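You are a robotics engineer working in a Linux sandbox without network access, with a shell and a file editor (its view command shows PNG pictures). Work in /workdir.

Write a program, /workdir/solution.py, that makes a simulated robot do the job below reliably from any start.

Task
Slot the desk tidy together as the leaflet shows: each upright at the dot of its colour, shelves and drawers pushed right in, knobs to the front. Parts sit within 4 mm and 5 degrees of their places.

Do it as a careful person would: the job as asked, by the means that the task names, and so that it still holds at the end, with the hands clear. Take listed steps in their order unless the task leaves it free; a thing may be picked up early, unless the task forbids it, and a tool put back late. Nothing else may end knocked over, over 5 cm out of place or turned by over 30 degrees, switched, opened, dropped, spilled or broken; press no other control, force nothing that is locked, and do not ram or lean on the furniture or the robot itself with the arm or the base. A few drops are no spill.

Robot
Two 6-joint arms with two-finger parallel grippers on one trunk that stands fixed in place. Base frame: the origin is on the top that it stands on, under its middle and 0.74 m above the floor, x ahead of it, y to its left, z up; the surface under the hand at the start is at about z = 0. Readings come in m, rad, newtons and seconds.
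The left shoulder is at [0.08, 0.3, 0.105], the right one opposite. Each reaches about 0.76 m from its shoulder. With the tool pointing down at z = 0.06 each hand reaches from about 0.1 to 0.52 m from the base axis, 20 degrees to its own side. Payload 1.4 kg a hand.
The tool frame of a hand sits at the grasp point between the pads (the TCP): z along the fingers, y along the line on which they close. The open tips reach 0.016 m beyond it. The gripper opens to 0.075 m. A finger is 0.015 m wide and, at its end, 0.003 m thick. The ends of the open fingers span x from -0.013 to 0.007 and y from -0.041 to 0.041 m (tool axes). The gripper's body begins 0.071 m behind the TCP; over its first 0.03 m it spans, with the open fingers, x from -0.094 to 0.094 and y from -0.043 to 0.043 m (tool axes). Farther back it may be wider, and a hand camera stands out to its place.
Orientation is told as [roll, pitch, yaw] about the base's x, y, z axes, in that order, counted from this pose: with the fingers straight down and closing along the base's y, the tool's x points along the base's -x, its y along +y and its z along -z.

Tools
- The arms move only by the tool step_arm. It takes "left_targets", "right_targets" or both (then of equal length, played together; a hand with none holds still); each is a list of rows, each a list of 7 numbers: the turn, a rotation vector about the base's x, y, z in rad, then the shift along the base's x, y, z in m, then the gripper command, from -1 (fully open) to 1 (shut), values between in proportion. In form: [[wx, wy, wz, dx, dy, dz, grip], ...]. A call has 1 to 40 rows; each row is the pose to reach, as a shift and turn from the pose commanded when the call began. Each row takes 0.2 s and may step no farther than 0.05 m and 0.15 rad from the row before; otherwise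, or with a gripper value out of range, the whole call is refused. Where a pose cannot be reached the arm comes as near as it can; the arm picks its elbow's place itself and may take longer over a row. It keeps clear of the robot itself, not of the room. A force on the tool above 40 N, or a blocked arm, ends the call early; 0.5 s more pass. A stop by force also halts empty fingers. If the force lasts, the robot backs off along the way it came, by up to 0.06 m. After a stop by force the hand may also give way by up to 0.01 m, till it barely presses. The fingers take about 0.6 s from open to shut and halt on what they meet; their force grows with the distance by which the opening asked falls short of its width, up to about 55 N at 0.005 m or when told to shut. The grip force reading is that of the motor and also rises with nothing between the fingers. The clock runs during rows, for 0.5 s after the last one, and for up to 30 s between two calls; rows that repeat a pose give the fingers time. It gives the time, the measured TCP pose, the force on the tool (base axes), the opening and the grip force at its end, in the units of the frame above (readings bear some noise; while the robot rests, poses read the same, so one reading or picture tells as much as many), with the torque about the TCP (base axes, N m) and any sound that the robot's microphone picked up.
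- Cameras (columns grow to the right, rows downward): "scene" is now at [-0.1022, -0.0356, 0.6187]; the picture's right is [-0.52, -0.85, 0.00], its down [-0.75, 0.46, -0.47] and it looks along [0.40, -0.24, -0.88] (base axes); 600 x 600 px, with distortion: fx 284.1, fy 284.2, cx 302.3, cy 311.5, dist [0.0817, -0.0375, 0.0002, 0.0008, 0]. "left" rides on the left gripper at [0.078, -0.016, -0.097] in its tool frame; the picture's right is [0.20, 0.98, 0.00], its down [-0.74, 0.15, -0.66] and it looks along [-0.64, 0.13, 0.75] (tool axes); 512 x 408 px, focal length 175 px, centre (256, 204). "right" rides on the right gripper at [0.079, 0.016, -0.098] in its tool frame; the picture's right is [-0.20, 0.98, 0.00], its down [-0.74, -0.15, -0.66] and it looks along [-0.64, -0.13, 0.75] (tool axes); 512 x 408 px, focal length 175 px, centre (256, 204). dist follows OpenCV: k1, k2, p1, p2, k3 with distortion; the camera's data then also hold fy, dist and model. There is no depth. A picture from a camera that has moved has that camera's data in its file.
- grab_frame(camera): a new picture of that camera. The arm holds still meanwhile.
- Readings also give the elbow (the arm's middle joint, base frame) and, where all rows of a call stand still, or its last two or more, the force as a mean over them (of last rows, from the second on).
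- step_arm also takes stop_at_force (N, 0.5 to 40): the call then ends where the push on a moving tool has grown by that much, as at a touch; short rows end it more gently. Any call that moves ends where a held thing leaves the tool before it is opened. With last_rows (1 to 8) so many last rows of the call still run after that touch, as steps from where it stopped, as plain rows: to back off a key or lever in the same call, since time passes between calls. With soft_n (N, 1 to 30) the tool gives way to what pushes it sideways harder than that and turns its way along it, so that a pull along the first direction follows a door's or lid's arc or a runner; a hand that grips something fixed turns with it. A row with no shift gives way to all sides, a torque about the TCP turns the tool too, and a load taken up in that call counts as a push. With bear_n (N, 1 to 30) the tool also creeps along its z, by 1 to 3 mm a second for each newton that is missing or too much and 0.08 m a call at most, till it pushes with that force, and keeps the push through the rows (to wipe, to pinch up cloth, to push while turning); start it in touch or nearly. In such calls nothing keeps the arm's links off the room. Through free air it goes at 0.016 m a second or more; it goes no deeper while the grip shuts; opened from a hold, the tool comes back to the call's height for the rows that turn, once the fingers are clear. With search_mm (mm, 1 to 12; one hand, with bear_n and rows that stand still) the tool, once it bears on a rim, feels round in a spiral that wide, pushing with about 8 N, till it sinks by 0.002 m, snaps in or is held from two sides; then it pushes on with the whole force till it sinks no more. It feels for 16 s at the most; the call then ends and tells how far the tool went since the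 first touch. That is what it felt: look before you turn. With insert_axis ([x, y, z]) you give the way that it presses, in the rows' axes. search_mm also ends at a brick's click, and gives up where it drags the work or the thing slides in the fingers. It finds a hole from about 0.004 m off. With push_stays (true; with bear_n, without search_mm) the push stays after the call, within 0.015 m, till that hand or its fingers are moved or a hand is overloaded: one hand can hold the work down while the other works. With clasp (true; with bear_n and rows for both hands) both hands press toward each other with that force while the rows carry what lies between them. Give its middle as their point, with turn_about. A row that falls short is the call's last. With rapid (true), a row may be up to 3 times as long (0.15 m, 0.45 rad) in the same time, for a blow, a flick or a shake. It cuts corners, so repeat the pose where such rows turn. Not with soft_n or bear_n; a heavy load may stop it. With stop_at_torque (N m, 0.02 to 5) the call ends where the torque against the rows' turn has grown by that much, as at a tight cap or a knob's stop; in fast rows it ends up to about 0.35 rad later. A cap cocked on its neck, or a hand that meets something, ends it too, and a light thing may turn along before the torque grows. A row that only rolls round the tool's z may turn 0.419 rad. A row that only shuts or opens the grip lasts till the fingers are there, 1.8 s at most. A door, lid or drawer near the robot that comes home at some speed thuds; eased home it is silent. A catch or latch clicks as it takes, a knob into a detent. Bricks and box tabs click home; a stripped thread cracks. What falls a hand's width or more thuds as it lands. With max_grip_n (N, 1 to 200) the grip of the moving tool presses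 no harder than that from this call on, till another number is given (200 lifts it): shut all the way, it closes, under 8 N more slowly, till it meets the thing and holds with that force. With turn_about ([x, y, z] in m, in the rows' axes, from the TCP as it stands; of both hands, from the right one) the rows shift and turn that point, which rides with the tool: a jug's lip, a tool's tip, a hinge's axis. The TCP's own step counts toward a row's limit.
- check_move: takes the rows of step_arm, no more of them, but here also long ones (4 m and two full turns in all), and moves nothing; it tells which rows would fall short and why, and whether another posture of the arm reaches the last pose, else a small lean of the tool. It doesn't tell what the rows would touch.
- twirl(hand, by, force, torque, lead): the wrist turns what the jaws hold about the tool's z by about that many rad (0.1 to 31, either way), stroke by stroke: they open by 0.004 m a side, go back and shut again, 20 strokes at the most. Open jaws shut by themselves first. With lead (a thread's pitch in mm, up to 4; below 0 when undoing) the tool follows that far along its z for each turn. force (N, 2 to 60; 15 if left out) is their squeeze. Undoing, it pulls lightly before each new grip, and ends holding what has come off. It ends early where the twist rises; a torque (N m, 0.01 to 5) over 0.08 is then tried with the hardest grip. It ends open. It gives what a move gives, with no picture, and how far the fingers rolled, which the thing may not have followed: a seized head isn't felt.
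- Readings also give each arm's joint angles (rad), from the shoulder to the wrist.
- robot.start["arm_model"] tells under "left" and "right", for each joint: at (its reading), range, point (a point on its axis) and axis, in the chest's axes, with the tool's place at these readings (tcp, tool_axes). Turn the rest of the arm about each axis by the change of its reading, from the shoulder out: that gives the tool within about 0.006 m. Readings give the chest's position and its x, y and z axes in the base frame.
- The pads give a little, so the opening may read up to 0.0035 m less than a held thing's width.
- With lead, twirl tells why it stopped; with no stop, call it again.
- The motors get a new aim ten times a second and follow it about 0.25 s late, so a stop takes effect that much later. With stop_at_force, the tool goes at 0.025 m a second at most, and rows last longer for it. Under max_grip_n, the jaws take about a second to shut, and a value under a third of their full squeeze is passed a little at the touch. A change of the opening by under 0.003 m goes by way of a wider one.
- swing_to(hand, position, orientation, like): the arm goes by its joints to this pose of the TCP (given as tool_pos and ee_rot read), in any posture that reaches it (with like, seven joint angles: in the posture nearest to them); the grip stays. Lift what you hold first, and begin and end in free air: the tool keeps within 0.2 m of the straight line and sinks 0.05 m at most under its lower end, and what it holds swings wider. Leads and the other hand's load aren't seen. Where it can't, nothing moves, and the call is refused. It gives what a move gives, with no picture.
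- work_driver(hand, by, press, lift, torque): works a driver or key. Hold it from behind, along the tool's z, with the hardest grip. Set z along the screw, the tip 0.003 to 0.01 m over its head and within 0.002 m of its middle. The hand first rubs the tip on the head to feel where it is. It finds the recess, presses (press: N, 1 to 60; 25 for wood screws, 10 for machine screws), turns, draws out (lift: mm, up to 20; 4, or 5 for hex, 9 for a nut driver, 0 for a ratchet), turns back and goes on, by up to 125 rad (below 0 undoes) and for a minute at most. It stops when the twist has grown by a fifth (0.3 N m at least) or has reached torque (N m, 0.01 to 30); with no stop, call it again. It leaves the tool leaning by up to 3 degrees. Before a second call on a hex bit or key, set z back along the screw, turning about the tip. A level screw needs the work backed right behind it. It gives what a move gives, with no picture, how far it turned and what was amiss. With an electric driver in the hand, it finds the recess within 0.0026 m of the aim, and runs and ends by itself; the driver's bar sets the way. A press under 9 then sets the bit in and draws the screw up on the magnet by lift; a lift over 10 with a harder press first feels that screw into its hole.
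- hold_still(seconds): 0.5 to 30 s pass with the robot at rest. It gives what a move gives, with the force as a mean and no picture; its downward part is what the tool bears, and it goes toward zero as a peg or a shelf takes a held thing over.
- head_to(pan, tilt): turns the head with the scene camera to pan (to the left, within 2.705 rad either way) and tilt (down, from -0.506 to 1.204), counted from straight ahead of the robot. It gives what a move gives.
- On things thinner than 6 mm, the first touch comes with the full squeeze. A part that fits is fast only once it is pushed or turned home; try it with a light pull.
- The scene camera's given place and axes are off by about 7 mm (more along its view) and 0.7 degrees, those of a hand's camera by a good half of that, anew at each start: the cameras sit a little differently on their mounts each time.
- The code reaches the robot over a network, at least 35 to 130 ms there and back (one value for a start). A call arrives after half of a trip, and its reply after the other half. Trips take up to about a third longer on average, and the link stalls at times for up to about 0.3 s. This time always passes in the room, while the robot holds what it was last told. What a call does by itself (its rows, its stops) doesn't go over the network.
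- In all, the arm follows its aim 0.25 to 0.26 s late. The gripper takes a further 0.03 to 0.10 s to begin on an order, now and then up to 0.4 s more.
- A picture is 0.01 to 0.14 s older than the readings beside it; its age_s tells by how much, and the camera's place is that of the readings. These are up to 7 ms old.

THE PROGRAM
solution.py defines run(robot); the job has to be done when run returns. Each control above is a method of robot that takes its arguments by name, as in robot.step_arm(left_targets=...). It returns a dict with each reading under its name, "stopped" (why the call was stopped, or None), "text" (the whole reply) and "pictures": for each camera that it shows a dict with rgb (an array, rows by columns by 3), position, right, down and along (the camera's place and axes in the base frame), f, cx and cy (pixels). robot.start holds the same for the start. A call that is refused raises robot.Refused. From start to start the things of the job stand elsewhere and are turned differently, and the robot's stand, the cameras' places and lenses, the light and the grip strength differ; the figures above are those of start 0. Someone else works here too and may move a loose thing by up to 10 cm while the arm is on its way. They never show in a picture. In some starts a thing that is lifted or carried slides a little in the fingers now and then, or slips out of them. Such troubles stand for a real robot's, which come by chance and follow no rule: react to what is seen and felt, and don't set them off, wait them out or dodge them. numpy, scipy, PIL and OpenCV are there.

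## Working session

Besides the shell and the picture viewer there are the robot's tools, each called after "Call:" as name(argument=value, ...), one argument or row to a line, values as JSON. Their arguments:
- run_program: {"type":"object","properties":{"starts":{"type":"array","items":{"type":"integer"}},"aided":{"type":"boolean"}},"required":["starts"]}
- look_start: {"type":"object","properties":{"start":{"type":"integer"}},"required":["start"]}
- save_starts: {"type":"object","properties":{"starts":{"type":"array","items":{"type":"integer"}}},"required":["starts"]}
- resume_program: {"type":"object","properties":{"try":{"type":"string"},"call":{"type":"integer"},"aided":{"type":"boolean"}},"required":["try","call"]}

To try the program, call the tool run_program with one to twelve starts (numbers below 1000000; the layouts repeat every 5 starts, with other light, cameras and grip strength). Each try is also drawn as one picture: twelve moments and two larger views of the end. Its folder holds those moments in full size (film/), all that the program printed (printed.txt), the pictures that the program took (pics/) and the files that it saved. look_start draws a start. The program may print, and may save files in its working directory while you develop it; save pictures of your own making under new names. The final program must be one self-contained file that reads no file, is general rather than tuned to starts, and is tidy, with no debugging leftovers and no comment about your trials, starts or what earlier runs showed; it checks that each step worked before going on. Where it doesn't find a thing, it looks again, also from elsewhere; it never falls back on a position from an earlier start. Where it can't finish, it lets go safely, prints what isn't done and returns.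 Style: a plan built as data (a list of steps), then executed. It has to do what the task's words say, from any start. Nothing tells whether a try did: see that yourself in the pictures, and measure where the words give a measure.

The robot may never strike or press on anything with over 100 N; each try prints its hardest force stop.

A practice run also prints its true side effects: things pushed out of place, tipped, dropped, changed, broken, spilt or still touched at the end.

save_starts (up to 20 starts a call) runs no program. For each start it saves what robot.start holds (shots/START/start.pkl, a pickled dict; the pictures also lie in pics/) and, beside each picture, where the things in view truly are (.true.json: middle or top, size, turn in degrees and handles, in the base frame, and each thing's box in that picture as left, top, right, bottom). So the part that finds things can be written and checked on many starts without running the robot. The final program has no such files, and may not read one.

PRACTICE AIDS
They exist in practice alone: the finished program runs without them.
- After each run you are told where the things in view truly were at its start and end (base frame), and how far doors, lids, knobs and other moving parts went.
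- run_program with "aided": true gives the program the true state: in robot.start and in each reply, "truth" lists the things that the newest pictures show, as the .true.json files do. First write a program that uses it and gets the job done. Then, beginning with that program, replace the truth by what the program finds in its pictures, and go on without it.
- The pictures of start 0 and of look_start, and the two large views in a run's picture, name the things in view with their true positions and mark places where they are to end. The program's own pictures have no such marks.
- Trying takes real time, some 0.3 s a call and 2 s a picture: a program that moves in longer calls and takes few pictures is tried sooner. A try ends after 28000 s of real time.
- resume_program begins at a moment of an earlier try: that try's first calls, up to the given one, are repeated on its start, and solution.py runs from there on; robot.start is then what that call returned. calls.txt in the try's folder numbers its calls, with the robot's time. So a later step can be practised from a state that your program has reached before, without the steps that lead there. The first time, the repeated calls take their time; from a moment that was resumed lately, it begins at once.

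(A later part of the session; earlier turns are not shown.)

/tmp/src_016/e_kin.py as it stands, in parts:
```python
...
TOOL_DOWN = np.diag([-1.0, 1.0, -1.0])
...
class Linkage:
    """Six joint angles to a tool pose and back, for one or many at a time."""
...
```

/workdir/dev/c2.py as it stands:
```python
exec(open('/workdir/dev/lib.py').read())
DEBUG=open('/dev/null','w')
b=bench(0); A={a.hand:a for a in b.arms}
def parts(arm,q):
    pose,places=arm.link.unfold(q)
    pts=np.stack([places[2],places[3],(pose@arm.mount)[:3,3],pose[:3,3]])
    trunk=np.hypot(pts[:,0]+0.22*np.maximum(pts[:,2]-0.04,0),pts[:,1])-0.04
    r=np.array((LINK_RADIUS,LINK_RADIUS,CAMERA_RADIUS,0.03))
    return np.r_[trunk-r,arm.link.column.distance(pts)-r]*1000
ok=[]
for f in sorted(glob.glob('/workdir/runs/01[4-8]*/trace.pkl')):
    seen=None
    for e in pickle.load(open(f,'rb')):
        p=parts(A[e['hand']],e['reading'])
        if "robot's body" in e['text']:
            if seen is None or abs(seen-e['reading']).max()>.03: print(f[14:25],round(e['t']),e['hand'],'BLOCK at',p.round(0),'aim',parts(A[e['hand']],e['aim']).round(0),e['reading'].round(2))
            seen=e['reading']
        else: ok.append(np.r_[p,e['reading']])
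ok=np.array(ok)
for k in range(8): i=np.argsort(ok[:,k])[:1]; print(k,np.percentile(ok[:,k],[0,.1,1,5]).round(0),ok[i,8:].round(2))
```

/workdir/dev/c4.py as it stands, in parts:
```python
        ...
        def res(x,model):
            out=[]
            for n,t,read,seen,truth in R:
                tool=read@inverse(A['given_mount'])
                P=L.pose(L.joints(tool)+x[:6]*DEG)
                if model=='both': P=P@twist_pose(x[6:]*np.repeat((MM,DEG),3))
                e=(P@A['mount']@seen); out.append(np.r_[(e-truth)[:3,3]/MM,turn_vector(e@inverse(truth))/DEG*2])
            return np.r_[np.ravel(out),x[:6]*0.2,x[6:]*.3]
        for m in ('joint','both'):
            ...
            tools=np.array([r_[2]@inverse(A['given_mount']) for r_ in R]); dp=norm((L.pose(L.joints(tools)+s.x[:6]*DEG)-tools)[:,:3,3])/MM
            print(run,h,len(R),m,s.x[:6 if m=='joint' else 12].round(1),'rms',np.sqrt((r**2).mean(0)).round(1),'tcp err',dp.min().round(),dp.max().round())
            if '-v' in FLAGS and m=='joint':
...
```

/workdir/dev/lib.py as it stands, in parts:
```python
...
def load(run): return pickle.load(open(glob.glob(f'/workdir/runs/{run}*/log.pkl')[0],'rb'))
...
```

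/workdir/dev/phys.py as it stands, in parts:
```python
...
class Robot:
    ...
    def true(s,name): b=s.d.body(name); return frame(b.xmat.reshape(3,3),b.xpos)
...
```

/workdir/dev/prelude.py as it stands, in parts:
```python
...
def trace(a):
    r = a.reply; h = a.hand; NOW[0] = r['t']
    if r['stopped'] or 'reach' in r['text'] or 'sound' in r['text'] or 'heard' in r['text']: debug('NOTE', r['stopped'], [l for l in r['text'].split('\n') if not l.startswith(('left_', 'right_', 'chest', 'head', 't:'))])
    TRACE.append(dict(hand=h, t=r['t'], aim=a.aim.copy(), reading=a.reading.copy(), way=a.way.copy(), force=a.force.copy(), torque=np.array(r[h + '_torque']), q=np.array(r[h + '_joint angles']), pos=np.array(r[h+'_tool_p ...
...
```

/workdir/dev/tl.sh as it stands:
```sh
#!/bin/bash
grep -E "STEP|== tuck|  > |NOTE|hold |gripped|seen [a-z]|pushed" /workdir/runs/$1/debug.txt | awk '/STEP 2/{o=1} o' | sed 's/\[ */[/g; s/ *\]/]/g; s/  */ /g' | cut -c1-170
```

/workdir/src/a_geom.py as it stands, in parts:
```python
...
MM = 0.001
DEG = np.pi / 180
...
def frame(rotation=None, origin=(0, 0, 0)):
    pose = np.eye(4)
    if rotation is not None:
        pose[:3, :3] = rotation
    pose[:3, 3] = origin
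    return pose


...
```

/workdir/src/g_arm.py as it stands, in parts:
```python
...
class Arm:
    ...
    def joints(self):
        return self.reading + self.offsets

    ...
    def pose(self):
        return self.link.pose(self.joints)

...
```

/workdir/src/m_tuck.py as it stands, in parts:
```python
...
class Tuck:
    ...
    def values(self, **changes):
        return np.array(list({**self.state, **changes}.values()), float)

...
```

```bash
cd /workdir/dev; sed -i "s/if model=='both': P=P@twist_pose(x\[6:\]\*np.repeat((MM,DEG),3))/if model=='both': P=shift(*x[6:9]*MM)@P/; s/x\[:6\]\*0.2,x\[6:\]\*.3\]/x[:6]*0.2,x[6:]*.03]/; s/s.x\[:6 if m=='joint' else 12\]/s.x[:6 if m=='joint' else 9]/" c4.py; python3 c4.py 018_start11 018_start12 018_start13 018_start14 016_start0 016_start4 016_start7| sed 's/  */ /g; s/\[ /[/g'; grep -h "_start[0-9]*$" /dev/null; python3 - <<'EOF'
import pickle
for n in (0,11,12,13,14):
    s=pickle.load(open(f'/workdir/shots/{n}/start.pkl','rb')); print(n,s['left_tool_pos'],s['right_tool_pos'])
EOF
```

```text
018_start11 left 24 joint [-1. -1.2 1. -1.9 -2.2 -5. ] rms [4.3 4.3 2.5 0.6 1.3 0.6] tcp err 3.0 10.0
018_start11 left 24 both [-0.9 -0. -1.1 -1.4 -2.5 -4.9 -10.4 -1.7 -3.1] rms [1.1 1.1 0.9 0.6 0.5 0.5] tcp err 10.0 15.0
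018_start11 right 19 joint [-1.5 4.6 -3.1 4.9 -0.5 -8. ] rms [6.4 8.9 2.6 1.5 0.9 0.7] tcp err 5.0 24.0
018_start11 right 19 both [0.9 0. 0.2 6.1 -0.1 -5.7 25.3 -2.7 -4. ] rms [1.3 0.7 0.7 0.4 0.5 0.6] tcp err 23.0 29.0
018_start12 left 26 joint [-0. -0.1 -0.1 0.1 -0.3 -2.9] rms [1.1 1.3 0.6 0.6 0.8 0.7] tcp err 2.0 3.0
018_start12 left 26 both [-0.3 0.1 -0.5 0.4 -0.3 -3.2 -0.6 -1.8 -1.2] rms [0.8 1.2 0.6 0.6 0.8 0.8] tcp err 3.0 4.0
018_start12 right 19 joint [-0.7 1. -0.5 1.8 1.3 -2.7] rms [4.4 3.7 1.5 0.6 0.8 0.7] tcp err 9.0 13.0
018_start12 right 19 both [0. 0.1 -1.6 4.2 1.1 -1.8 9.7 2.3 -8.4] rms [0.9 0.9 0.4 0.3 0.8 0.6] tcp err 11.0 16.0
018_start13 left 30 joint [-0. 0. -0.1 0.3 0.1 -0.1] rms [1.4 1.9 0.8 1.3 1. 1. ] tcp err 1.0 1.0
018_start13 left 30 both [-0.1 -0.3 -0.3 0.8 0. -0.2 1.9 0. -2.1] rms [1. 1.4 0.9 1.2 1.1 1. ] tcp err 2.0 4.0
018_start13 right 15 joint [-0.9 0.5 -0. 0.8 -1. -1.5] rms [2.9 1.4 1.6 0.6 0.4 0.5] tcp err 3.0 7.0
018_start13 right 15 both [0.1 -0.3 -0. 1.6 -1. -0.6 6.5 -2.1 -2.9] rms [0.8 0.8 0.7 0.9 0.6 0.5] tcp err 7.0 8.0
018_start14 left 23 joint [0.3 0.6 -0.5 0.7 -0.3 -1.2] rms [2.2 3.9 1.2 1.2 0.7 0.8] tcp err 1.0 3.0
018_start14 left 23 both [-0.2 -0.6 -0.4 1.9 -0.3 -1.6 6.2 -0.3 -5.4] rms [1. 1.5 1.1 1. 0.9 0.8] tcp err 5.0 8.0
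018_start14 right 16 joint [-0.6 -0.5 0.9 -0.3 0.8 -1.9] rms [12.5 20.5 1. 0.9 1.1 0.4] tcp err 6.0 9.0
018_start14 right 16 both [-0.6 -0.7 1.7 -0.6 0.6 -2. 1.4 2.2 2.8] rms [12.2 20.8 0.9 0.7 1.3 0.4] tcp err 8.0 10.0
016_start0 right 18 joint [-0.7 0.4 -0.3 0.5 -1.8 -3.3] rms [1.4 2.5 0.6 0.9 0.8 0.6] tcp err 1.0 3.0
016_start0 right 18 both [-0.4 -0.6 -0.3 1.4 -1.4 -3.2 5.1 -0.2 -5.4] rms [0.6 0.7 0.6 0.5 0.7 0.7] tcp err 6.0 7.0
016_start4 left 23 joint [0.4 0.5 -0.4 0.4 -0.2 -0.7] rms [2.2 4. 1. 1.3 0.5 0.6] tcp err 1.0 4.0
016_start4 left 23 both [0. -0.7 0. 1.6 -0.2 -1.2 6.9 0.3 -4.8] rms [0.9 1.4 1.3 1.1 0.8 0.6] tcp err 6.0 8.0
016_start4 right 11 joint [-0.3 0.2 0.6 0.1 1. -1.4] rms [2. 1.4 1.1 0.6 1. 0.4] tcp err 5.0 6.0
016_start4 right 11 both [-0. 0.1 -0.7 1.4 0.9 -1.1 2.5 1.1 -5.5] rms [1. 0.7 0.9 0.8 1.2 0.4] tcp err 6.0 7.0
016_start7 left 9 joint [0.1 -0.5 0.5 -0.5 -0.1 -2.5] rms [0.9 1.8 0.3 0.8 0.6 0.4] tcp err 1.0 2.0
016_start7 left 9 both [-0.1 -0.6 -0. 0.1 -0.2 -2.7 -0.2 -0.9 -3.5] rms [0.6 1.8 0.2 0.9 0.4 0.5] tcp err 3.0 5.0
016_start7 right 9 joint [-0.9 0.6 0.1 1.6 1.4 -2.5] rms [1.3 1.1 0.8 0.4 0.3 0.3] tcp err 12.0 13.0
016_start7 right 9 both [-0.2 -0.5 0.5 2.6 1.5 -1.7 6.5 3. -0.7] rms [0.4 0.6 0.5 0.4 0.4 0.2] tcp err 15.0 16.0
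0 [0.3977, 0.2948, 0.1175] [0.1582, -0.539, 0.1244]
11 [0.3969, 0.2946, 0.1452] [0.3974, -0.294, 0.1315]
12 [0.3972, 0.2941, 0.1174] [0.3982, -0.295, 0.1246]
13 [0.3978, 0.2933, 0.1175] [0.3983, -0.2945, 0.125]
14 [0.4024, 0.2943, 0.1266] [0.3973, -0.295, 0.1254]
```

```bash
cd /workdir/dev; cat > c3.py <<'EOF'
exec(open('/workdir/dev/c2.py').read().split('ok=[]')[0])
def cam(a,q):
    P=a.link.pose(q)@a.mount; d=P[...,:3,3]-a.link.foot; return np.stack([np.hypot(d[...,0],d[...,1]),d[...,2]+.105,np.arctan2(d[...,1],d[...,0])*a.link.side*.0573],-1)*1000
a=A['right']
for q in ([-0.041,-0.488,2.456,0.786,1.605,0.075],[-0.034,-0.466,2.527,0.705,1.616,0.089],[-0.04,-0.44,2.597,0.609,1.605,0.089],[-0.036,-0.487,2.429,0.85,1.616,0.085]): print('blocked',cam(a,np.array(q)).round())
Q=[]
for f in sorted(glob.glob('/workdir/runs/01[4-8]*/trace.pkl')):
    if '018_start20' in f: continue
    for e in pickle.load(open(f,'rb')): Q.append(cam(A[e['hand']],e['aim']))
Q=np.array(Q); print(Q[np.argsort(Q[:,0])[:60:4]].round())
F={'11l':('left',[-0.9,0,-1.1,-1.4,-2.5,-4.9,-10.4,-1.7,-3.1]),'11r':('right',[0.9,0,.2,6.1,-.1,-5.7,25.3,-2.7,-4]),'12l':('left',[-.3,.1,-.5,.4,-.3,-3.2,-.6,-1.8,-1.2]),'12r':('right',[0,.1,-1.6,4.2,1.1,-1.8,9.7,2.3,-8.4]),
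'13l':('left',[-.1,-.3,-.3,.8,0,-.2,1.9,0,-2.1]),'13r':('right',[.1,-.3,0,1.6,-1,-.6,6.5,-2.1,-2.9]),'14l':('left',[-.2,-.6,-.4,1.9,-.3,-1.6,6.2,-.3,-5.4]),'0r':('right',[-.4,-.6,-.3,1.4,-1.4,-3.2,5.1,-.2,-5.4])}
for k,(h,x) in F.items():
    L=Linkage(h); x=np.array(x); P=frame(TOOL_DOWN,(0.397,0.294*L.side,0.12)); q=L.joints(P)
    print(k,((L.pose(q+x[:6]*DEG)-P)[:3,3]/MM+x[6:]).round(1))
print(q)
EOF
python3 c3.py; cat ../src/a_geom.py | sed -n 1,104p; grep -n "offsets\|\.link\.\|\.reading\|\.joints\b" ../src/[h-n]*.py | cut -c1-140 | grep -v debug
```

```text
blocked [ 91. 120. -12.]
blocked [ 90. 100. -14.]
blocked [ 89.  80. -14.]
blocked [ 86. 129. -14.]
[[  24.  256. -117.]
 [  49.  257.  -88.]
 [  62.  256.  -68.]
 [  67.  261.  -64.]
 [  68.  256.  -16.]
 [  72.  283.  -15.]
 [  81.  149.  103.]
 [  83.   99.  103.]
 [  85.  119.  102.]
 [  86.  209. -108.]
 [  87.  128.  100.]
 [  88.  117.   89.]
 [  88.  226.  -98.]
 [  89.  229.  -99.]
 [  89.  208. -100.]]
11l [-0.1  0.1  0.1]
11r [-0.6 -2.3  1.4]
12l [-0.2  1.5  0.4]
12r [-1.5 -2.5  0.4]
13l [-0.4  0.8  1.3]
13r [-0.3  0.8  0.1]
14l [-0.4  1.3  0.8]
0r [ 0.3 -1.   0.1]
[0.02 0.43 1.33 1.39 1.57 0.02]
from contextlib import contextmanager, suppress
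from dataclasses import dataclass
from functools import cache, cached_property, partial
from itertools import cycle, islice, permutations, product

import cv2
import numpy as np
from scipy.spatial import ConvexHull
from scipy.spatial.transform import Rotation

MM = 0.001
DEG = np.pi / 180
HANDS = ("left", "right")
X, Y, Z = np.eye(3)


# ---------------------------------------------------------------- poses

def turn(vector):
    """Rotation matrix of a rotation vector."""
    return cv2.Rodrigues(np.array(vector, float))[0]


def turn_vector(matrix):
    """Rotation vector of a rotation matrix."""
    return Rotation.from_matrix(matrix[:3, :3]).as_rotvec()


def frame(rotation=None, origin=(0, 0, 0)):
    pose = np.eye(4)
    if rotation is not None:
        pose[:3, :3] = rotation
    pose[:3, 3] = origin
    return pose


def shift(x=0.0, y=0.0, z=0.0):
    return frame(None, (x, y, z))


def spin(x=0.0, y=0.0, z=0.0):
    return frame(turn((x, y, z)))


def inverse(pose):
    return frame(pose[:3, :3].T, -pose[:3, :3].T @ pose[:3, 3])


def apply(pose, points):
    return np.asarray(points) @ pose[:3, :3].T + pose[:3, 3]


def twist_pose(twist):
    """Pose of six numbers: shift, then rotation vector."""
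    return frame(turn(twist[3:]), twist[:3])


def pose_twist(pose):
    return np.r_[pose[:3, 3], turn_vector(pose)]


def at(x=0.0, y=0.0, z=0.0):
    """A shift given in mm."""
    return shift(x * MM, y * MM, z * MM)


def on_table(x, y, yaw):
    return frame(turn((0, 0, yaw)), (x, y, 0))


def heading(pose):
    return np.arctan2(pose[1, 0], pose[0, 0])


def flattened(pose):
    return on_table(*pose[:2, 3], heading(pose))


def apart(first, last):
    """How far two poses are from each other, with a turn counted as the way of a point 0.1 m out."""
    return norm(last[:3, 3] - first[:3, 3]) + 0.1 * norm(turn_vector(inverse(first) @ last))


def between(first, last, share):
    """The pose a share of the way along the straight line from first to last."""
    rotation = turn(share * turn_vector(last[:3, :3] @ first[:3, :3].T)) @ first[:3, :3]
    return frame(rotation, first[:3, 3] + share * (last[:3, 3] - first[:3, 3]))


def grid(*axes):
    """All combinations of the values of some axes, one to a row."""
    return np.stack(np.meshgrid(*axes, indexing="ij"), axis=-1).reshape(-1, len(axes))


def norm(vectors):
    return np.linalg.norm(vectors, axis=-1)


def cross(a, b):
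    return np.stack([a[..., 1] * b[..., 2] - a[..., 2] * b[..., 1],
                     a[..., 2] * b[..., 0] - a[..., 0] * b[..., 2],
                     a[..., 0] * b[..., 1] - a[..., 1] * b[..., 0]], axis=-1)


../src/h_bench.py:16:    joints = arm.link.joints(poses)
../src/h_bench.py:17:    places = arm.link.unfold(np.nan_to_num(joints))[1]
../src/h_bench.py:20:    gaps = np.minimum(trunk, arm.link.column.distance(points)) - (LINK_RADIUS, LINK_RADIUS, CAMERA_RADIUS, 0.03)
../src/h_bench.py:45:    """The joint uncertainty (mm, degrees) of the arms' offsets, the scene camera's seat and the things' places."""
../src/h_bench.py:128:            corners = Route(sweep, arm.joints, joints, margin).corners(rounds)
../src/h_bench.py:141:        if np.abs(arm.joints - PARKED).max() > 0.15:
../src/h_bench.py:151:        self.travel(arm, arm.solve(arm.link.eased(pose)))
../src/h_bench.py:242:            outward = (point - arm.link.foot)[:2]
../src/i_survey.py:6:        arm.glide(arm.link.eased(shift(z=0.09) @ arm.pose), 0.015)
../src/i_survey.py:7:        arm.glide(arm.link.eased(shift(z=0.03) @ arm.pose, 0.3), 0.02)
../src/i_survey.py:15:    for arm in sorted(bench.arms, key=lambda arm: -arm.link.side * pan):
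../src/k_choose.py:61:    return sweep.gaps(hold.arm.link.joints(poses @ hold.grip)).min() > margin
../src/k_choose.py:192:                Sweep(arm, bench.obstacles([part]), 0).gaps(arm.link.joints(bench.base.pose @ seats @ tool)).min() > 
../src/l_handle.py:9:    return hold.arm.link.eased(shift(z=rise) @ hold.part.pose @ hold.grip)
../src/l_handle.py:76:    arm.settle(arm.link.eased(lifted, 0), tolerance=4 * MM)
../src/l_handle.py:95:    arm.glide(arm.link.eased(shift(z=max(top + 26 * MM - arm.pose[2, 3], 0)) @ arm.pose), 0.006)
../src/l_handle.py:113:        arm.settle(arm.link.eased(tool(x, y, hold.kind.lift - 5)), tolerance=2 * MM)
../src/m_tuck.py:66:            pose = arm.link.eased(self.tool(self.values(w=self.state["w"] - back)), -0.03)
../src/m_tuck.py:151:        arm.glide(arm.link.eased(shift(*self.mouth[:3, 2] * -way * MM) @ arm.pose, -0.03), 0.003)
../src/m_tuck.py:240:    arm.glide(arm.link.eased(base.pose @ step.seat(depth - 20) @ tool), 0.005)
```

```bash
cd /workdir; cat src/d_vision.py
```

```text
# ---------------------------------------------------------------- pictures

TABLE = np.array([(0.05, -0.93), (0.56, 0.93)])
HEADINGS = np.arange(-174, 0, 12) * DEG


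class View:
    """A picture with its lens, and the camera's pose as read and as believed."""

    def __init__(self, picture):
        self.rgb = cv2.GaussianBlur(picture["rgb"].astype(np.float32), (0, 0), 0.5)
        self.focal = np.array([picture["f"], picture.get("fy", picture["f"])])
        self.centre = np.array([picture["cx"], picture["cy"]]) - 0.5
        self.dist = np.array(picture.get("dist", np.zeros(5)), float)
        axes = Rotation.from_matrix(np.c_[picture["right"], picture["down"], picture["along"]])
        self.read = frame(axes.as_matrix(), picture["position"])
        self.pose = self.read.copy()
        self.size = np.array(self.rgb.shape[1::-1])
        self.blind = np.zeros(self.rgb.shape[:2], bool)

    def pixels(self, points):
        """Where points given in the camera's frame fall in the picture."""
        flat = points[..., :2] / np.maximum(points[..., 2:], 1e-3)
        if self.dist.any():
            k1, k2, p1, p2, _ = self.dist
            x, y = flat[..., 0], flat[..., 1]
            r2 = np.minimum(x * x + y * y, 2.0)
            scale = 1 + k1 * r2 + k2 * r2 * r2
            flat = np.stack([x * scale + 2 * p1 * x * y + p2 * (r2 + 2 * x * x),
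                             y * scale + 2 * p2 * x * y + p1 * (r2 + 2 * y * y)], axis=-1)
        return flat * self.focal + self.centre

    def rays(self, pixels):
        """Directions in the camera's frame, with a depth of one."""
        flat = (np.asarray(pixels, float) - self.centre) / self.focal
        if self.dist.any():
            flat = cv2.undistortPoints(flat.reshape(-1, 1, 2), np.eye(3), self.dist).reshape(flat.shape)
        return np.concatenate([flat, np.ones(flat.shape[:-1] + (1,))], axis=-1)

    def shows(self, pixels, border=2):
        inside = np.all((pixels > border) & (pixels < self.size - 1 - border), axis=-1)
        column, row = np.moveaxis(np.clip(np.round(pixels), 0, self.size - 1).astype(int), -1, 0)
        return inside & ~self.blind[row, column]

    def colours(self, pixels):
        mesh = pixels.reshape(len(pixels), -1, 2).astype(np.float32)
        found = cv2.remap(self.rgb, mesh, None, cv2.INTER_CUBIC, borderMode=cv2.BORDER_REPLICATE)
        return found.reshape(pixels.shape[:-1] + (3,))

    def covered(self, lumps, rim):
        """The pixels that convex lumps (sets of points in the base frame) cover, widened by a rim."""
        mask = np.zeros(self.blind.shape, np.uint8)
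        for lump in lumps:
            local = apply(inverse(self.pose), lump)
            if local[:, 2].max() > 0.01:
                pixels = np.clip(self.pixels(local[local[:, 2] > 0.01]), -3000, 3000)
                cv2.fillConvexPoly(mask, cv2.convexHull(pixels.round().astype(np.int32)), 1)
        return cv2.dilate(mask, np.ones((2 * rim + 1,) * 2, np.uint8)) > 0

    @cached_property
    def likeness(self):
        """How much each pixel looks like each paint, with the light judged by the table's wood."""
        tint = np.log(self.rgb + 8)
        wood = (np.diff(tint, axis=2) < -0.15).all(2) & ~self.blind
        if wood.sum() > 2000:
            tint += np.log(np.add(PAINTS["table"], 8)) - np.median(tint[wood], axis=0)
        likeness = []
        for name, rgb in PAINTS.items():
            miss = tint - np.log(np.add(rgb, 8), dtype=np.float32)
            light = miss.mean(2)
            hue = np.sum((miss - light[..., None]) ** 2, axis=2) / (0.12 if name in SLOT_X else 0.08) ** 2
            likeness.append(np.exp(-0.5 * (hue + ((light - np.clip(light, -1.1, 0.4)) / 0.15) ** 2)))
        return np.stack(likeness, axis=-1)

    def likeness_at(self, points, hidden):
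        """The likeness to each paint at points of the base frame; zero where these cannot be seen."""
        local = apply(inverse(self.pose), points)
        pixels = self.pixels(local)
        column, row = np.moveaxis(np.clip(np.round(pixels), 0, self.size - 1).astype(int), -1, 0)
        seen = (local[..., 2] > 0.03) & self.shows(pixels) & ~hidden[row, column]
        return self.likeness[row, column] * seen[..., None]


def sketch(bodies, eye, size=36):
    """The points that an eye sees on some bodies, their paints, and points on the table all round them."""
    corners = np.concatenate([apply(pose, shape.hull.corners) for shape, pose in bodies])
    shadow = eye + (corners - eye) * eye[2] / np.maximum(eye[2] - corners[:, 2:], 0.2 * eye[2])
    ground = grid(*np.linspace(shadow.min(0) - 0.02, shadow.max(0) + 0.02, size).T[:2], [0.0])
    reach, _, paint, _ = cast(bodies, eye, ground - eye)
    hit = paint >= 0
    near = cv2.dilate(hit.reshape(size, size).astype(np.uint8), np.ones((5, 5))).ravel() > 0
    random = np.random.default_rng(0)
    on, off = (random.permutation(np.flatnonzero(chosen))[:count] for chosen, count in ((hit, 140), (near & ~hit, 90)))
    return eye + (ground - eye)[on] * reach[on, None], paint[on], ground[off]


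def colour_votes(likeness, paints, around):
    """How much the likenesses speak for paints at points on a thing, or for bare table at points around it."""
    table = likeness[..., PAINT_INDEX["table"]]
    if around:
        return table - likeness[..., np.setdiff1d(paints, PAINT_INDEX["pine"])].max(-1, initial=0)
    return np.take_along_axis(likeness, np.broadcast_to(paints, table.shape)[..., None], -1)[..., 0] - table


def likely_spots(view, bodies, hidden, area, count):
    """The spots in an area of the table (two corners) at which the colours of rigidly joined bodies show best."""
    cell, pad = 8 * MM, 42
    xs, ys = (np.arange(round(low / cell) - pad, round(high / cell) + pad) * cell for low, high in zip(*area))
    points, paints, _ = sketch(bodies, np.array([0, -0.25, 0.7]))
    ring = sketch(bodies, 5 * Z)[2]
    levels = np.round(points[:, 2] / 0.012).astype(int)
    planes = {level: view.likeness_at(grid(xs, ys, [0.012 * level]).reshape(len(xs), len(ys), 3), hidden)
              for level in {0, *levels}}
    layers = {key: colour_votes(planes[key[0]], key[1], False) / len(points) for key in set(zip(levels, paints))}
    bare = np.maximum(*(colour_votes(planes[level], paints, True) for level in (0, levels.max())))
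    maps = [layers[key] for key in zip(levels, paints)] + [bare / len(ring)] * len(ring)
    score = np.zeros((len(HEADINGS), len(xs) - 2 * pad, len(ys) - 2 * pad), np.float32)
    for total, yaw in zip(score, HEADINGS):
        cells = np.clip(np.round(apply(spin(z=yaw), np.r_[points, ring])[:, :2] / cell).astype(int), -pad, pad) + pad
        for layer, (i, j) in zip(maps, cells):
            total += layer[i:i + total.shape[0], j:j + total.shape[1]]
    score, spots = score.max(0), []
    for _ in range(count):
        i, j = np.unravel_index(score.argmax(), score.shape)
        spots.append((xs[i + pad], ys[j + pad]))
        score[max(i - 4, 0):i + 5, max(j - 4, 0):j + 5] = -np.inf
    return spots


def likely_places(view, bodies, hidden, area, count):
    """Poses on the table at which the bodies' silhouette best suits the picture, each with its score."""
    moves, places = grid(*[np.arange(-5, 6) * 5 * MM] * 2, [0.0]), []
    for (x, y), yaw in product(likely_spots(view, bodies, hidden, area, 4), HEADINGS):
        place = on_table(x, y, yaw)
        points, paints, ring = sketch([(shape, place @ pose) for shape, pose in bodies], view.pose[:3, 3])
        if len(points) > 20:
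            own, bare = (colour_votes(view.likeness_at(dots + moves[:, None], hidden), paints, around).mean(1)
                         for dots, around in ((points, False), (ring, True)))
            score = np.minimum((own + bare) / 2, 1.5 * own)
            places.append((score.max(), shift(*moves[score.argmax()]) @ place))
    return sorted(places, key=lambda entry: -entry[0])[:count]


def freedom(pivot, shifts_mm, turns_deg):
    """Twists (columns) for shifts along and turns about the axes of a pivot pose, each one spread large."""
    axes, origin = pivot[:3, :3].T, pivot[:3, 3]
    twists = np.r_[np.c_[axes, 0 * axes] * MM, np.c_[cross(origin, axes), axes] * DEG]
    spreads = np.r_[np.broadcast_to(shifts_mm, 3), np.broadcast_to(turns_deg, 3)].astype(float)
    return (twists * spreads[:, None])[spreads > 0].T


def screw(twist):
    """The motion that a twist leads to."""
    move, rotation = twist[:3], twist[3:]
    bent = cross(rotation, move)
    return frame(turn(rotation), move + bent / 2 + cross(rotation, bent) / 6)


def unscrew(motion):
    """The twist that leads to a small motion."""
    rotation = turn_vector(motion)
    return np.r_[motion[:3, 3] - cross(rotation, motion[:3, 3]) / 2, rotation]


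class Outline:
    """The visible edge points of some bodies in a view, and the picture's edges found across each."""

    def __init__(self, view, bodies, others, reach):
        eye = inverse(view.pose)
        bodies = [(shape, eye @ pose) for shape, pose in bodies]
        scene = bodies + [(shape, eye @ pose) for shape, pose in others]
        points = np.concatenate([apply(pose, shape.points) for shape, pose in bodies])
        tangents = np.concatenate([shape.tangents @ pose[:3, :3].T for shape, pose in bodies])
        pixels = view.pixels(points)
        along = view.pixels(points + tangents * Shape.SPACING) - pixels
        length = norm(along) + 1e-9
        thinned = np.diff(np.floor(np.cumsum(np.minimum(length / 2.5, 1))), prepend=0) > 0
        keep = np.flatnonzero(thinned & (points[:, 2] > 0.03) & view.shows(pixels))
        keep = keep[(1 - cast(scene, np.zeros(3), points[keep])[0]) * norm(points[keep]) < 0.4 * MM]
        self.view, self.count = view, len(keep)
        self.points, self.pixels = points[keep], pixels[keep]
        along = along[keep] / length[keep, None]
        self.normals = along[:, ::-1] * (1, -1)
        if self.count:
            self.find_edges(along, self.expected_contrast(scene, eye), reach)

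    def expected_contrast(self, scene, eye):
        """The change of log colour across each edge; none where the background is unknown."""
        up, height = eye[:3, 2], self.view.pose[2, 3]
        rays = self.view.rays(np.r_[self.pixels + 0.6 * self.normals, self.pixels - 0.6 * self.normals])
        _, normal, paint, _ = cast(scene, np.zeros(3), rays)
        colour = PAINT_RGB[paint] * (0.58 + 0.42 * np.maximum(normal @ up, -0.3))[:, None]
        ground = apply(self.view.pose, rays * (height / np.maximum(-rays @ up, 1e-6))[:, None])
        on_top = (paint < 0) & np.all((ground[:, :2] > TABLE[0]) & (ground[:, :2] < TABLE[1]), axis=1)
        colour[paint < 0] = np.nan
        colour[on_top] = PAINTS["table"]
        return np.nan_to_num(np.log(colour[:self.count] / colour[self.count:]))

    def find_edges(self, along, contrast, reach):
        steps = np.arange(-reach - 1, reach + 1.01, 0.5)
        lines = self.pixels[:, None] + steps[None, :, None] * self.normals[:, None]
        colour = np.maximum(sum(self.view.colours(lines + k * along[:, None]) for k in (-1, 0, 1)) / 3, 0)
        slope = norm(colour[:, 2:] - colour[:, :-2]) * self.view.shows(lines[:, 1:-1], 0)
        before, peak, after = slope[:, :-2], slope[:, 1:-1], slope[:, 2:]
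        place = steps[2:-2] + 0.25 * (after - before) / np.maximum(2 * peak - before - after, 1e-6)
        size = peak * 170 / (colour[:, 2:-2].mean(2) + 35)
        strength = np.where((peak >= before) & (peak > after) & (peak > 3.5), 1 - 150 / (size ** 2 + 150), 0)
        change = np.log((colour[:, 4:] + 8) / (colour[:, :-4] + 8))
        light = contrast.mean(1, keepdims=True)
        hue = norm(contrast - light)[:, None]
        same_hue = np.clip(np.einsum("nsc,nc->ns", change, contrast - light) / (0.2 * hue ** 2 + 1e-9), 0, 1)
        same_light = (change.sum(2) * light > 0) | (np.abs(light) < np.where(hue > 0.2, 0.6, 0.3))
        strength *= np.where(hue > 0.2, same_hue, 1) * same_light
        best = np.argsort(-strength, axis=1)[:, :2 + reach // 2]
        self.weight = np.clip(np.hypot(hue / 0.45, light / 0.7), 0.2, 1)[:, 0]
        self.strength = np.take_along_axis(strength, best, 1)
        self.offset = np.where(self.strength > 0, np.take_along_axis(place, best, 1), 1e3)

    def travel(self, motion):
        """How far each point goes across its edge, in pixels, if the bodies move so in the camera's frame."""
        return np.sum((self.view.pixels(apply(motion, self.points)) - self.pixels) * self.normals, axis=1)

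    def slopes(self, twists):
        return np.stack([self.travel(screw(twist * 0.01)) * 100 for twist in twists.T], axis=1)

    def support(self, travel, width):
        """Each point's best edge: how well it fits, and how far off it lies."""
        miss = self.offset - travel[:, None]
        match = self.strength * np.exp(-0.5 * (miss / width) ** 2)
        best = match.argmax(1)
        rows = np.arange(self.count)
        return match[rows, best], miss[rows, best]

    def search(self, twists, reach, start):
        """The amounts of the twists that lay the most points on edges."""
        slopes = self.slopes(twists).astype(np.float32)
        steps = np.arange(-reach - 1, reach + 1.01, 0.5)
        random = np.random.default_rng(0)
        rows = (np.arange(self.count) * len(steps)).astype(np.int32)
        seeds, spread = -start[None], 1.0
        for width, draws in ((2.0, 2500), (1.6, 800), (1.2, 600), (0.9, 500), (0.8, 400)):
            match = self.strength[:, None] * np.exp(-0.5 * ((self.offset[:, None] - steps[:, None]) / width) ** 2)
            table = (match.max(2) * self.weight[:, None]).ravel()
            tries = seeds[random.integers(len(seeds), size=draws)]
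            tries = np.r_[seeds, 0 * seeds[:1], tries + spread * random.normal(size=tries.shape)]
            cells = np.clip(2 * (tries.astype(np.float32) @ slopes.T + reach + 1) + 0.5, 0, len(steps) - 1)
            score = table[cells.astype(np.int32) + rows].sum(1) / self.weight.sum()
            score -= 0.004 * np.sum((tries + start) ** 2, axis=1)
            seeds, spread = tries[np.argsort(-score)[:12]], spread * 0.42
        return seeds[0]


class HeldOutline(Outline):
    """The outline of a part in the fingers: its shading is unknown, and its few cross edges tell the most."""

    def expected_contrast(self, scene, eye):
        return np.zeros((self.count, 3))

    def find_edges(self, along, contrast, reach):
        super().find_edges(along, contrast, reach)
        rarity = np.sum((self.normals @ self.normals.T) ** 8, axis=1) ** -0.75
        self.weight = 0.6 * rarity / rarity.mean()


class ShadedOutline(Outline):
    """The outline of a part in the tidy, where shadows may turn light and dark round."""

    def expected_contrast(self, scene, eye):
        contrast = super().expected_contrast(scene, eye)
        return contrast - 0.5 * contrast.mean(1, keepdims=True)


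class Fit:
    """Lays the edges of rigidly joined bodies on those of a picture.

    twists (base frame) tell how the bodies may lie off their given poses. motion is the correction,
    quality the share of the visible outline that was found, and count the number of points on it.
    """

    def __init__(self, view, bodies, twists, others=(), reach=10, traced=Outline):
        eye = inverse(view.pose)
        rotation = eye[:3, :3]
        turns = rotation @ twists[3:]
        local = np.r_[rotation @ twists[:3] + cross(eye[:3, 3], turns.T).T, turns]
        self.amounts = np.zeros(twists.shape[1])
        self.motion, self.quality, self.count = np.eye(4), 0.0, 0
        self.doubt = twists @ twists.T
        for span in ([reach] if reach > 3 else []) + [3, 2]:
            outline = traced(view, [(shape, self.motion @ pose) for shape, pose in bodies], others, span)
            if outline.count < 12:
                self.quality = 0.0
                return
            step = outline.search(local, span, self.amounts) if span > 3 else 0 * self.amounts
            slopes = outline.slopes(local)
            for width in (1.0, 0.8, 0.6, 0.5) if span > 2 else (0.5, 0.45, 0.4):
                match, miss = outline.support(outline.travel(screw(local @ step)), width)
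                weighted = slopes.T * match * outline.weight / 0.6 ** 2
                firmness = weighted @ slopes + np.eye(len(step))
                step = step + np.linalg.solve(firmness, weighted @ np.clip(miss, -3, 3) - self.amounts - step)
            self.amounts = self.amounts + step
            self.motion = screw(twists @ step) @ self.motion
        match, _ = outline.support(outline.travel(screw(local @ step)), 0.8)
        self.outline, self.match, self.count = outline, match, outline.count
        self.quality = np.average(match, weights=outline.weight)
        self.doubt = twists @ np.linalg.solve(firmness, twists.T)
```

```bash
cd /workdir; python3 - <<'EOF'
import json,glob
seen=set()
for f in sorted(glob.glob('shots/*/**/*.true.json',recursive=True)):
    d=json.load(open(f)); L=d if isinstance(d,list) else d.get('things') or sum((v for v in d.values() if isinstance(v,list)),[])
    n=int(f.split('/')[1])%5
    for t in L:
        if 'leaflet' in t['name'] and n not in seen: seen.add(n); print(n,{k:v for k,v in t.items() if k!='box'})
EOF
cat dev/tl.sh >/dev/null; for r in 11 12 13 14; do echo "== $r: $(grep -E 'STEP|== tuck|pushed' runs/018_start$r/debug.txt | awk '/STEP/{printf " |%s:",$3} /tuck/{printf "t"} /pushed/{printf "p"}')"; done; dev/tl.sh 018_start11 | awk '/STEP 14/{o=1} o' | head -90
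```

```text
4 {'name': 'desk tidy leaflet', 'centre': [0.61, 0.181, 0.133], 'size': [0.42, 0.193, 0.265], 'yaw': -86.0, 'tilt': 0, 'foot_top_z': [0.0, 0.265]}
== 11:  |0: |1: |2:t |3:t |4:tt |5:ttt |6:t |7:t |8:t |9:tppp |10:tp |11:tpp |12:tp |13:tp |14:ttttttttttttttttp |15:p
== 12:  |0: |1: |2:tt |3:tt |4:t |5:ttttt |6:ttt |7:t |8:t |9:tpp |10:tp |11:tp |12:tpp |13:tpp |14:ttp |15:
== 13:  |0: |1: |2:t |3:tt |4:tt |5:t |6:ttt |7:t |8:t |9:tttp |10:tppp |11:tpp |12:tpp |13:tpp |14:ttp |15:
== 14:  |0: |1: |2:t |3:t |4:t |5:ttttttt |6:t |7:tt |8:t |9:tp |10:tp |11:tp |12:tpp |13:tp |14:tttttttttttttttt
1839.3 STEP 14 push in the purple drawer 
1839.3 hold push in the purple drawer purple drawer right 0 56 0.25
1853.0 gripped purple drawer [-0.13 -0.81 -0.62 0.32 0.1 -0.03] 0.0482
1863.0 == tuck purple drawer 0 [1 1 1]
1877.2 > hover [-2.13 -5.25 -5.71 5. 4.88 -0.22] F [-0.2 -0.1 2.1] seen 
1878.9 > touch [-2.19 -6.96 2.19 5.28 4.75 -0.26] F [1.3 1.9 -2.3] seen 
1882.4 > slide [5.21 3.6 -3.18 3.87 4.43 0.45] F [0.1 -1.4 -0.6] seen 
1884.4 > untilt [9.54 2.9 -1.79 4.5 1.28 1.05] F [2.1 1.4 -1.4] seen 
1886.8 > sink [7.73 2.06 1.24 5.36 1.18 0.78] F [1.3 1.8 -3.4] seen 
1889.1 > sink [8.12 5.04 1.43 4.65 1.2 0.75] F [1. 1.2 -3.4] seen 
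1891.6 == tuck purple drawer 1 [-1 1 1]
1905.7 > hover [-1.1 -5.04 -6.93 4.9 5.04 0.07] F [1.5 -0.2 2.6] seen 
1907.5 > touch [-2.12 -6.89 1.22 5.14 4.79 0.23] F [-0.6 1.1 -4.1] seen 
1911.0 > slide [3.13 1.85 -0.03 4.51 4.39 0.27] F [-0.5 -1.8 -0.] seen 
1912.9 > untilt [5.78 2.48 1.49 4.62 1.11 0.28] F [0.1 0.9 -1.7] seen 
1915.3 > sink [4.56 4.37 1.12 4.44 0.98 0.41] F [-0.2 -0.7 -1.9] seen 
1917.7 > sink [4.6 3.76 1.6 4.55 0.97 0.39] F [0.3 -0.7 -1.4] seen 
1920.2 == tuck purple drawer 2 [1 1 1]
1931.7 > hover [-0.81 -5.58 -6.04 4.85 5.04 0.23] F [1. 1.9 -2.1] seen 
1933.5 > touch [-2.52 -2.85 -1.4 4.58 5.11 -0.16] F [0.4 1.9 -2.7] seen 
1937.0 > slide [7.42 9.24 -5.1 3.11 4.4 0.66] F [-1. -1. -0.6] seen 
1939.5 == tuck purple drawer 3 [-1 1 1]
1948.2 > hover [-2.03 -3.73 -5.32 4.72 5.09 -0.17] F [-3.3 1.5 -1.7] seen 
1950.0 > touch [-0.84 -3.57 0.85 4.87 5.03 0.13] F [-1.7 1. -2.4] seen 
1953.5 > slide [5.86 4.78 -0.47 4.22 4.37 0.44] F [0.1 -1.2 0.3] seen 
1955.5 > untilt [11.24 5.99 1.38 4.87 1.01 0.44] F [-0.9 1.7 -2.5] seen 
1957.8 > sink [10.43 8.67 0.98 4.33 0.94 0.48] F [-0.2 0.1 -2.2] seen 
1960.2 > sink [9.76 9.86 1.14 4.33 0.97 0.54] F [-1.3 0.3 -3.5] seen 
1962.7 == tuck purple drawer 4 [1 1 1]
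1975.7 > hover [-3.54 -2.71 -6.81 4.76 5.22 0.07] F [-0.3 -0.1 2.3] seen 
1977.4 > touch [-2.55 -2.59 0.98 4.85 5.33 -0.03] F [0.6 1.7 -3.6] seen 
1981.0 > slide [5.87 3.86 -1.05 4.11 4.55 0.37] F [-1.2 -0.3 0.9] seen 
1982.9 > untilt [12.84 6.24 -0.28 4.09 1.26 0.87] F [2.1 1.1 -3.5] seen 
1985.3 > sink [10.86 5.64 1.64 4.63 1.17 0.9] F [1.4 0.6 -3.8] seen 
1987.7 > sink [11.08 8.21 1.38 4.21 1.21 1.02] F [1.4 0.1 -4.7] seen 
1990.2 == tuck purple drawer 5 [-1 1 1]
1999.5 > hover [-2.26 -6.03 -6.09 4.93 5.09 -0.12] F [-1.6 1.9 -2.4] seen 
2001.2 > touch [-0.01 -4.27 0.54 4.71 4.97 0.12] F [-1. 1.3 -2.8] seen 
2004.8 > slide [5.69 4.28 -0.11 4.32 4.46 0.56] F [-0.5 -0.9 -0.4] seen 
2006.7 > untilt [11.35 7.04 1.71 4.36 0.95 0.56] F [-0.3 0.5 -3.4] seen 
2009.1 > sink [11.2 11.7 1.14 4.04 0.66 0.53] F [-0.4 0.5 -3.6] seen 
2011.5 > sink [10.5 11.62 1.16 3.92 0.78 0.54] F [-0.1 0. -2.1] seen 
2014.0 == tuck purple drawer 6 [1 1 1]
2029.6 > hover [-3.5 -4.08 -7.03 4.85 5.16 0.05] F [1.6 1.5 -0.9] seen 
2031.4 > touch [-4.22 -6.68 4.05 5.53 5.03 -0.08] F [0.4 1. -2.9] seen 
2034.9 > slide [5.11 5.32 -2.73 4. 4.41 0.66] F [-0.5 -0.7 -0.2] seen 
2036.9 > untilt [11.81 7.88 -2.78 4.06 1.04 1.07] F [2.1 0.8 -1.9] seen 
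2039.2 > sink [8.43 6.37 1.47 5.13 1.09 0.54] F [2. 1.3 -4.5] seen 
2041.6 > sink [10.2 8.24 1.73 4.51 0.83 0.86] F [1.3 1.7 -5.1] seen 
2044.1 == tuck purple drawer 7 [-1 1 1]
2058.9 > hover [-1.48 -5.1 -4.78 5.3 4.93 0.04] F [-0.9 1. -2.2] seen 
2060.7 > touch [1.59 -4.55 1.79 5.05 4.67 0.16] F [-0.9 1.5 -4.3] seen 
2064.2 > slide [5.59 6.08 -1.77 3.92 4.17 0.2] F [0.1 -1.7 0.5] seen 
2066.2 > untilt [11.23 8.2 1.01 4.57 1.06 0.57] F [1. -0.8 -1.] seen 
2068.6 > sink [9.66 8.37 1.68 4.31 0.9 0.34] F [-1.1 0.1 -4.3] seen 
2070.9 > sink [10.12 8.57 1.7 4.21 0.75 0.52] F [-1.3 0.3 -4.2] seen 
2090.5 == tuck purple drawer 0 [1 1 1]
2102.0 > hover [-1.95 -4.45 -5.3 5.11 4.96 -0.15] F [-0.3 -1.2 -0.2] seen 
2103.8 > touch [-1.75 -4.43 1.27 5.09 5.06 -0.24] F [1. 1.5 -3.] seen 
2107.3 > slide [7.61 8.02 -3.12 3.51 4.34 0.36] F [-1.2 -0.9 -0.1] seen 
2109.8 == tuck purple drawer 1 [-1 1 1]
2122.3 > hover [-1.9 -5.88 -5.2 5.1 5. 0.07] F [-1.6 1.7 -2.8] seen 
2124.1 > touch [-0.95 -3.27 1.02 4.82 4.9 -0.25] F [-1.1 1.4 -3.7] seen 
2127.6 > slide [5.8 6.06 -1.13 4.04 4.02 0.14] F [-0.4 -1. 0.3] seen 
2129.6 > untilt [11.85 8.27 0.97 4.71 0.87 0.65] F [0.2 -0.8 -1.2] seen 
2132.0 > sink [10.93 10.32 1.91 4.46 0.61 0.47] F [-2.2 1.5 -3.8] seen 
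2134.3 > sink [10.46 11.63 1.82 4.27 0.63 0.42] F [-2. 1.3 -3.5] seen 
2136.9 == tuck purple drawer 2 [1 1 1]
2149.1 > hover [-1.54 -5.45 -6.14 4.77 5.16 0.18] F [-0.6 -0.3 2.3] seen 
2150.8 > touch [-2.87 -5.08 3.36 4.84 4.95 -0.] F [1.9 0.6 -2.9] seen 
2154.3 > slide [6.55 11.03 -4.25 3.14 4.2 0.79] F [-0.2 -0.1 -1.] seen 
2156.8 == tuck purple drawer 3 [-1 1 1]
2169.1 > hover [-0.5 -3.85 -5.54 5.24 4.81 0.1] F [0.9 -0.6 3.] seen 
2170.8 > touch [0.45 -3.88 2.03 5.23 4.75 0.25] F [-0.5 2.1 -4.] seen 
2174.3 > slide [4.55 4.62 -1.24 4.29 4.23 0.34] F [-0.9 -0.3 -0.7] seen 
2176.3 > untilt [9.86 6.05 1.65 4.9 1. 0.63] F [0.6 -1.2 -0.1] seen 
2178.7 > sink [7.87 7.29 2.33 4.48 0.9 0.43] F [-1.8 0.4 -3.9] seen 
2181.0 > sink [7.52 8.99 2.32 4.29 0.98 0.37] F [-0.9 0.9 -4.6] seen 
2183.8 == tuck purple drawer 4 [1 1 1]
2195.8 > hover [-1.59 -2.65 -6.56 5. 4.96 -0.19] F [-1.2 0.3 0.1] seen 
2197.6 > touch [-3.4 -3.96 3.51 5.21 4.93 -0.16] F [0.6 1.3 -3.3] seen 
2201.1 > slide [4.57 3.42 -0.13 4.09 4.51 0.24] F [-1.2 -1.7 0.2] seen 
2203.0 > untilt [12.74 8.67 0.28 3.82 0.67 0.98] F [2.1 1.5 -1.2] seen 
2205.4 > sink [11.59 8.16 1.19 4.08 0.65 0.87] F [1.4 0.8 -4.2] seen 
2207.9 > sink [11.45 9. 1.07 3.96 0.7 0.84] F [1.1 0.2 -4.6] seen 
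2210.4 == tuck purple drawer 5 [-1 1 1]
2224.4 > hover [-0.86 -8.07 -3.9 5.43 4.98 0.23] F [0.3 -0.9 0.1] seen 
2226.2 > touch [-0.79 -5.96 3.17 5.32 5.07 0.13] F [-1.7 2.9 -2.4] seen 
2229.7 > slide [4.8 4.59 -0.91 4.06 4.28 0.19] F [0.3 -0.7 -0.4] seen 
2231.7 > untilt [10.99 5.86 1.68 4.66 0.83 0.43] F [0.8 -1. -0.7] seen 
```

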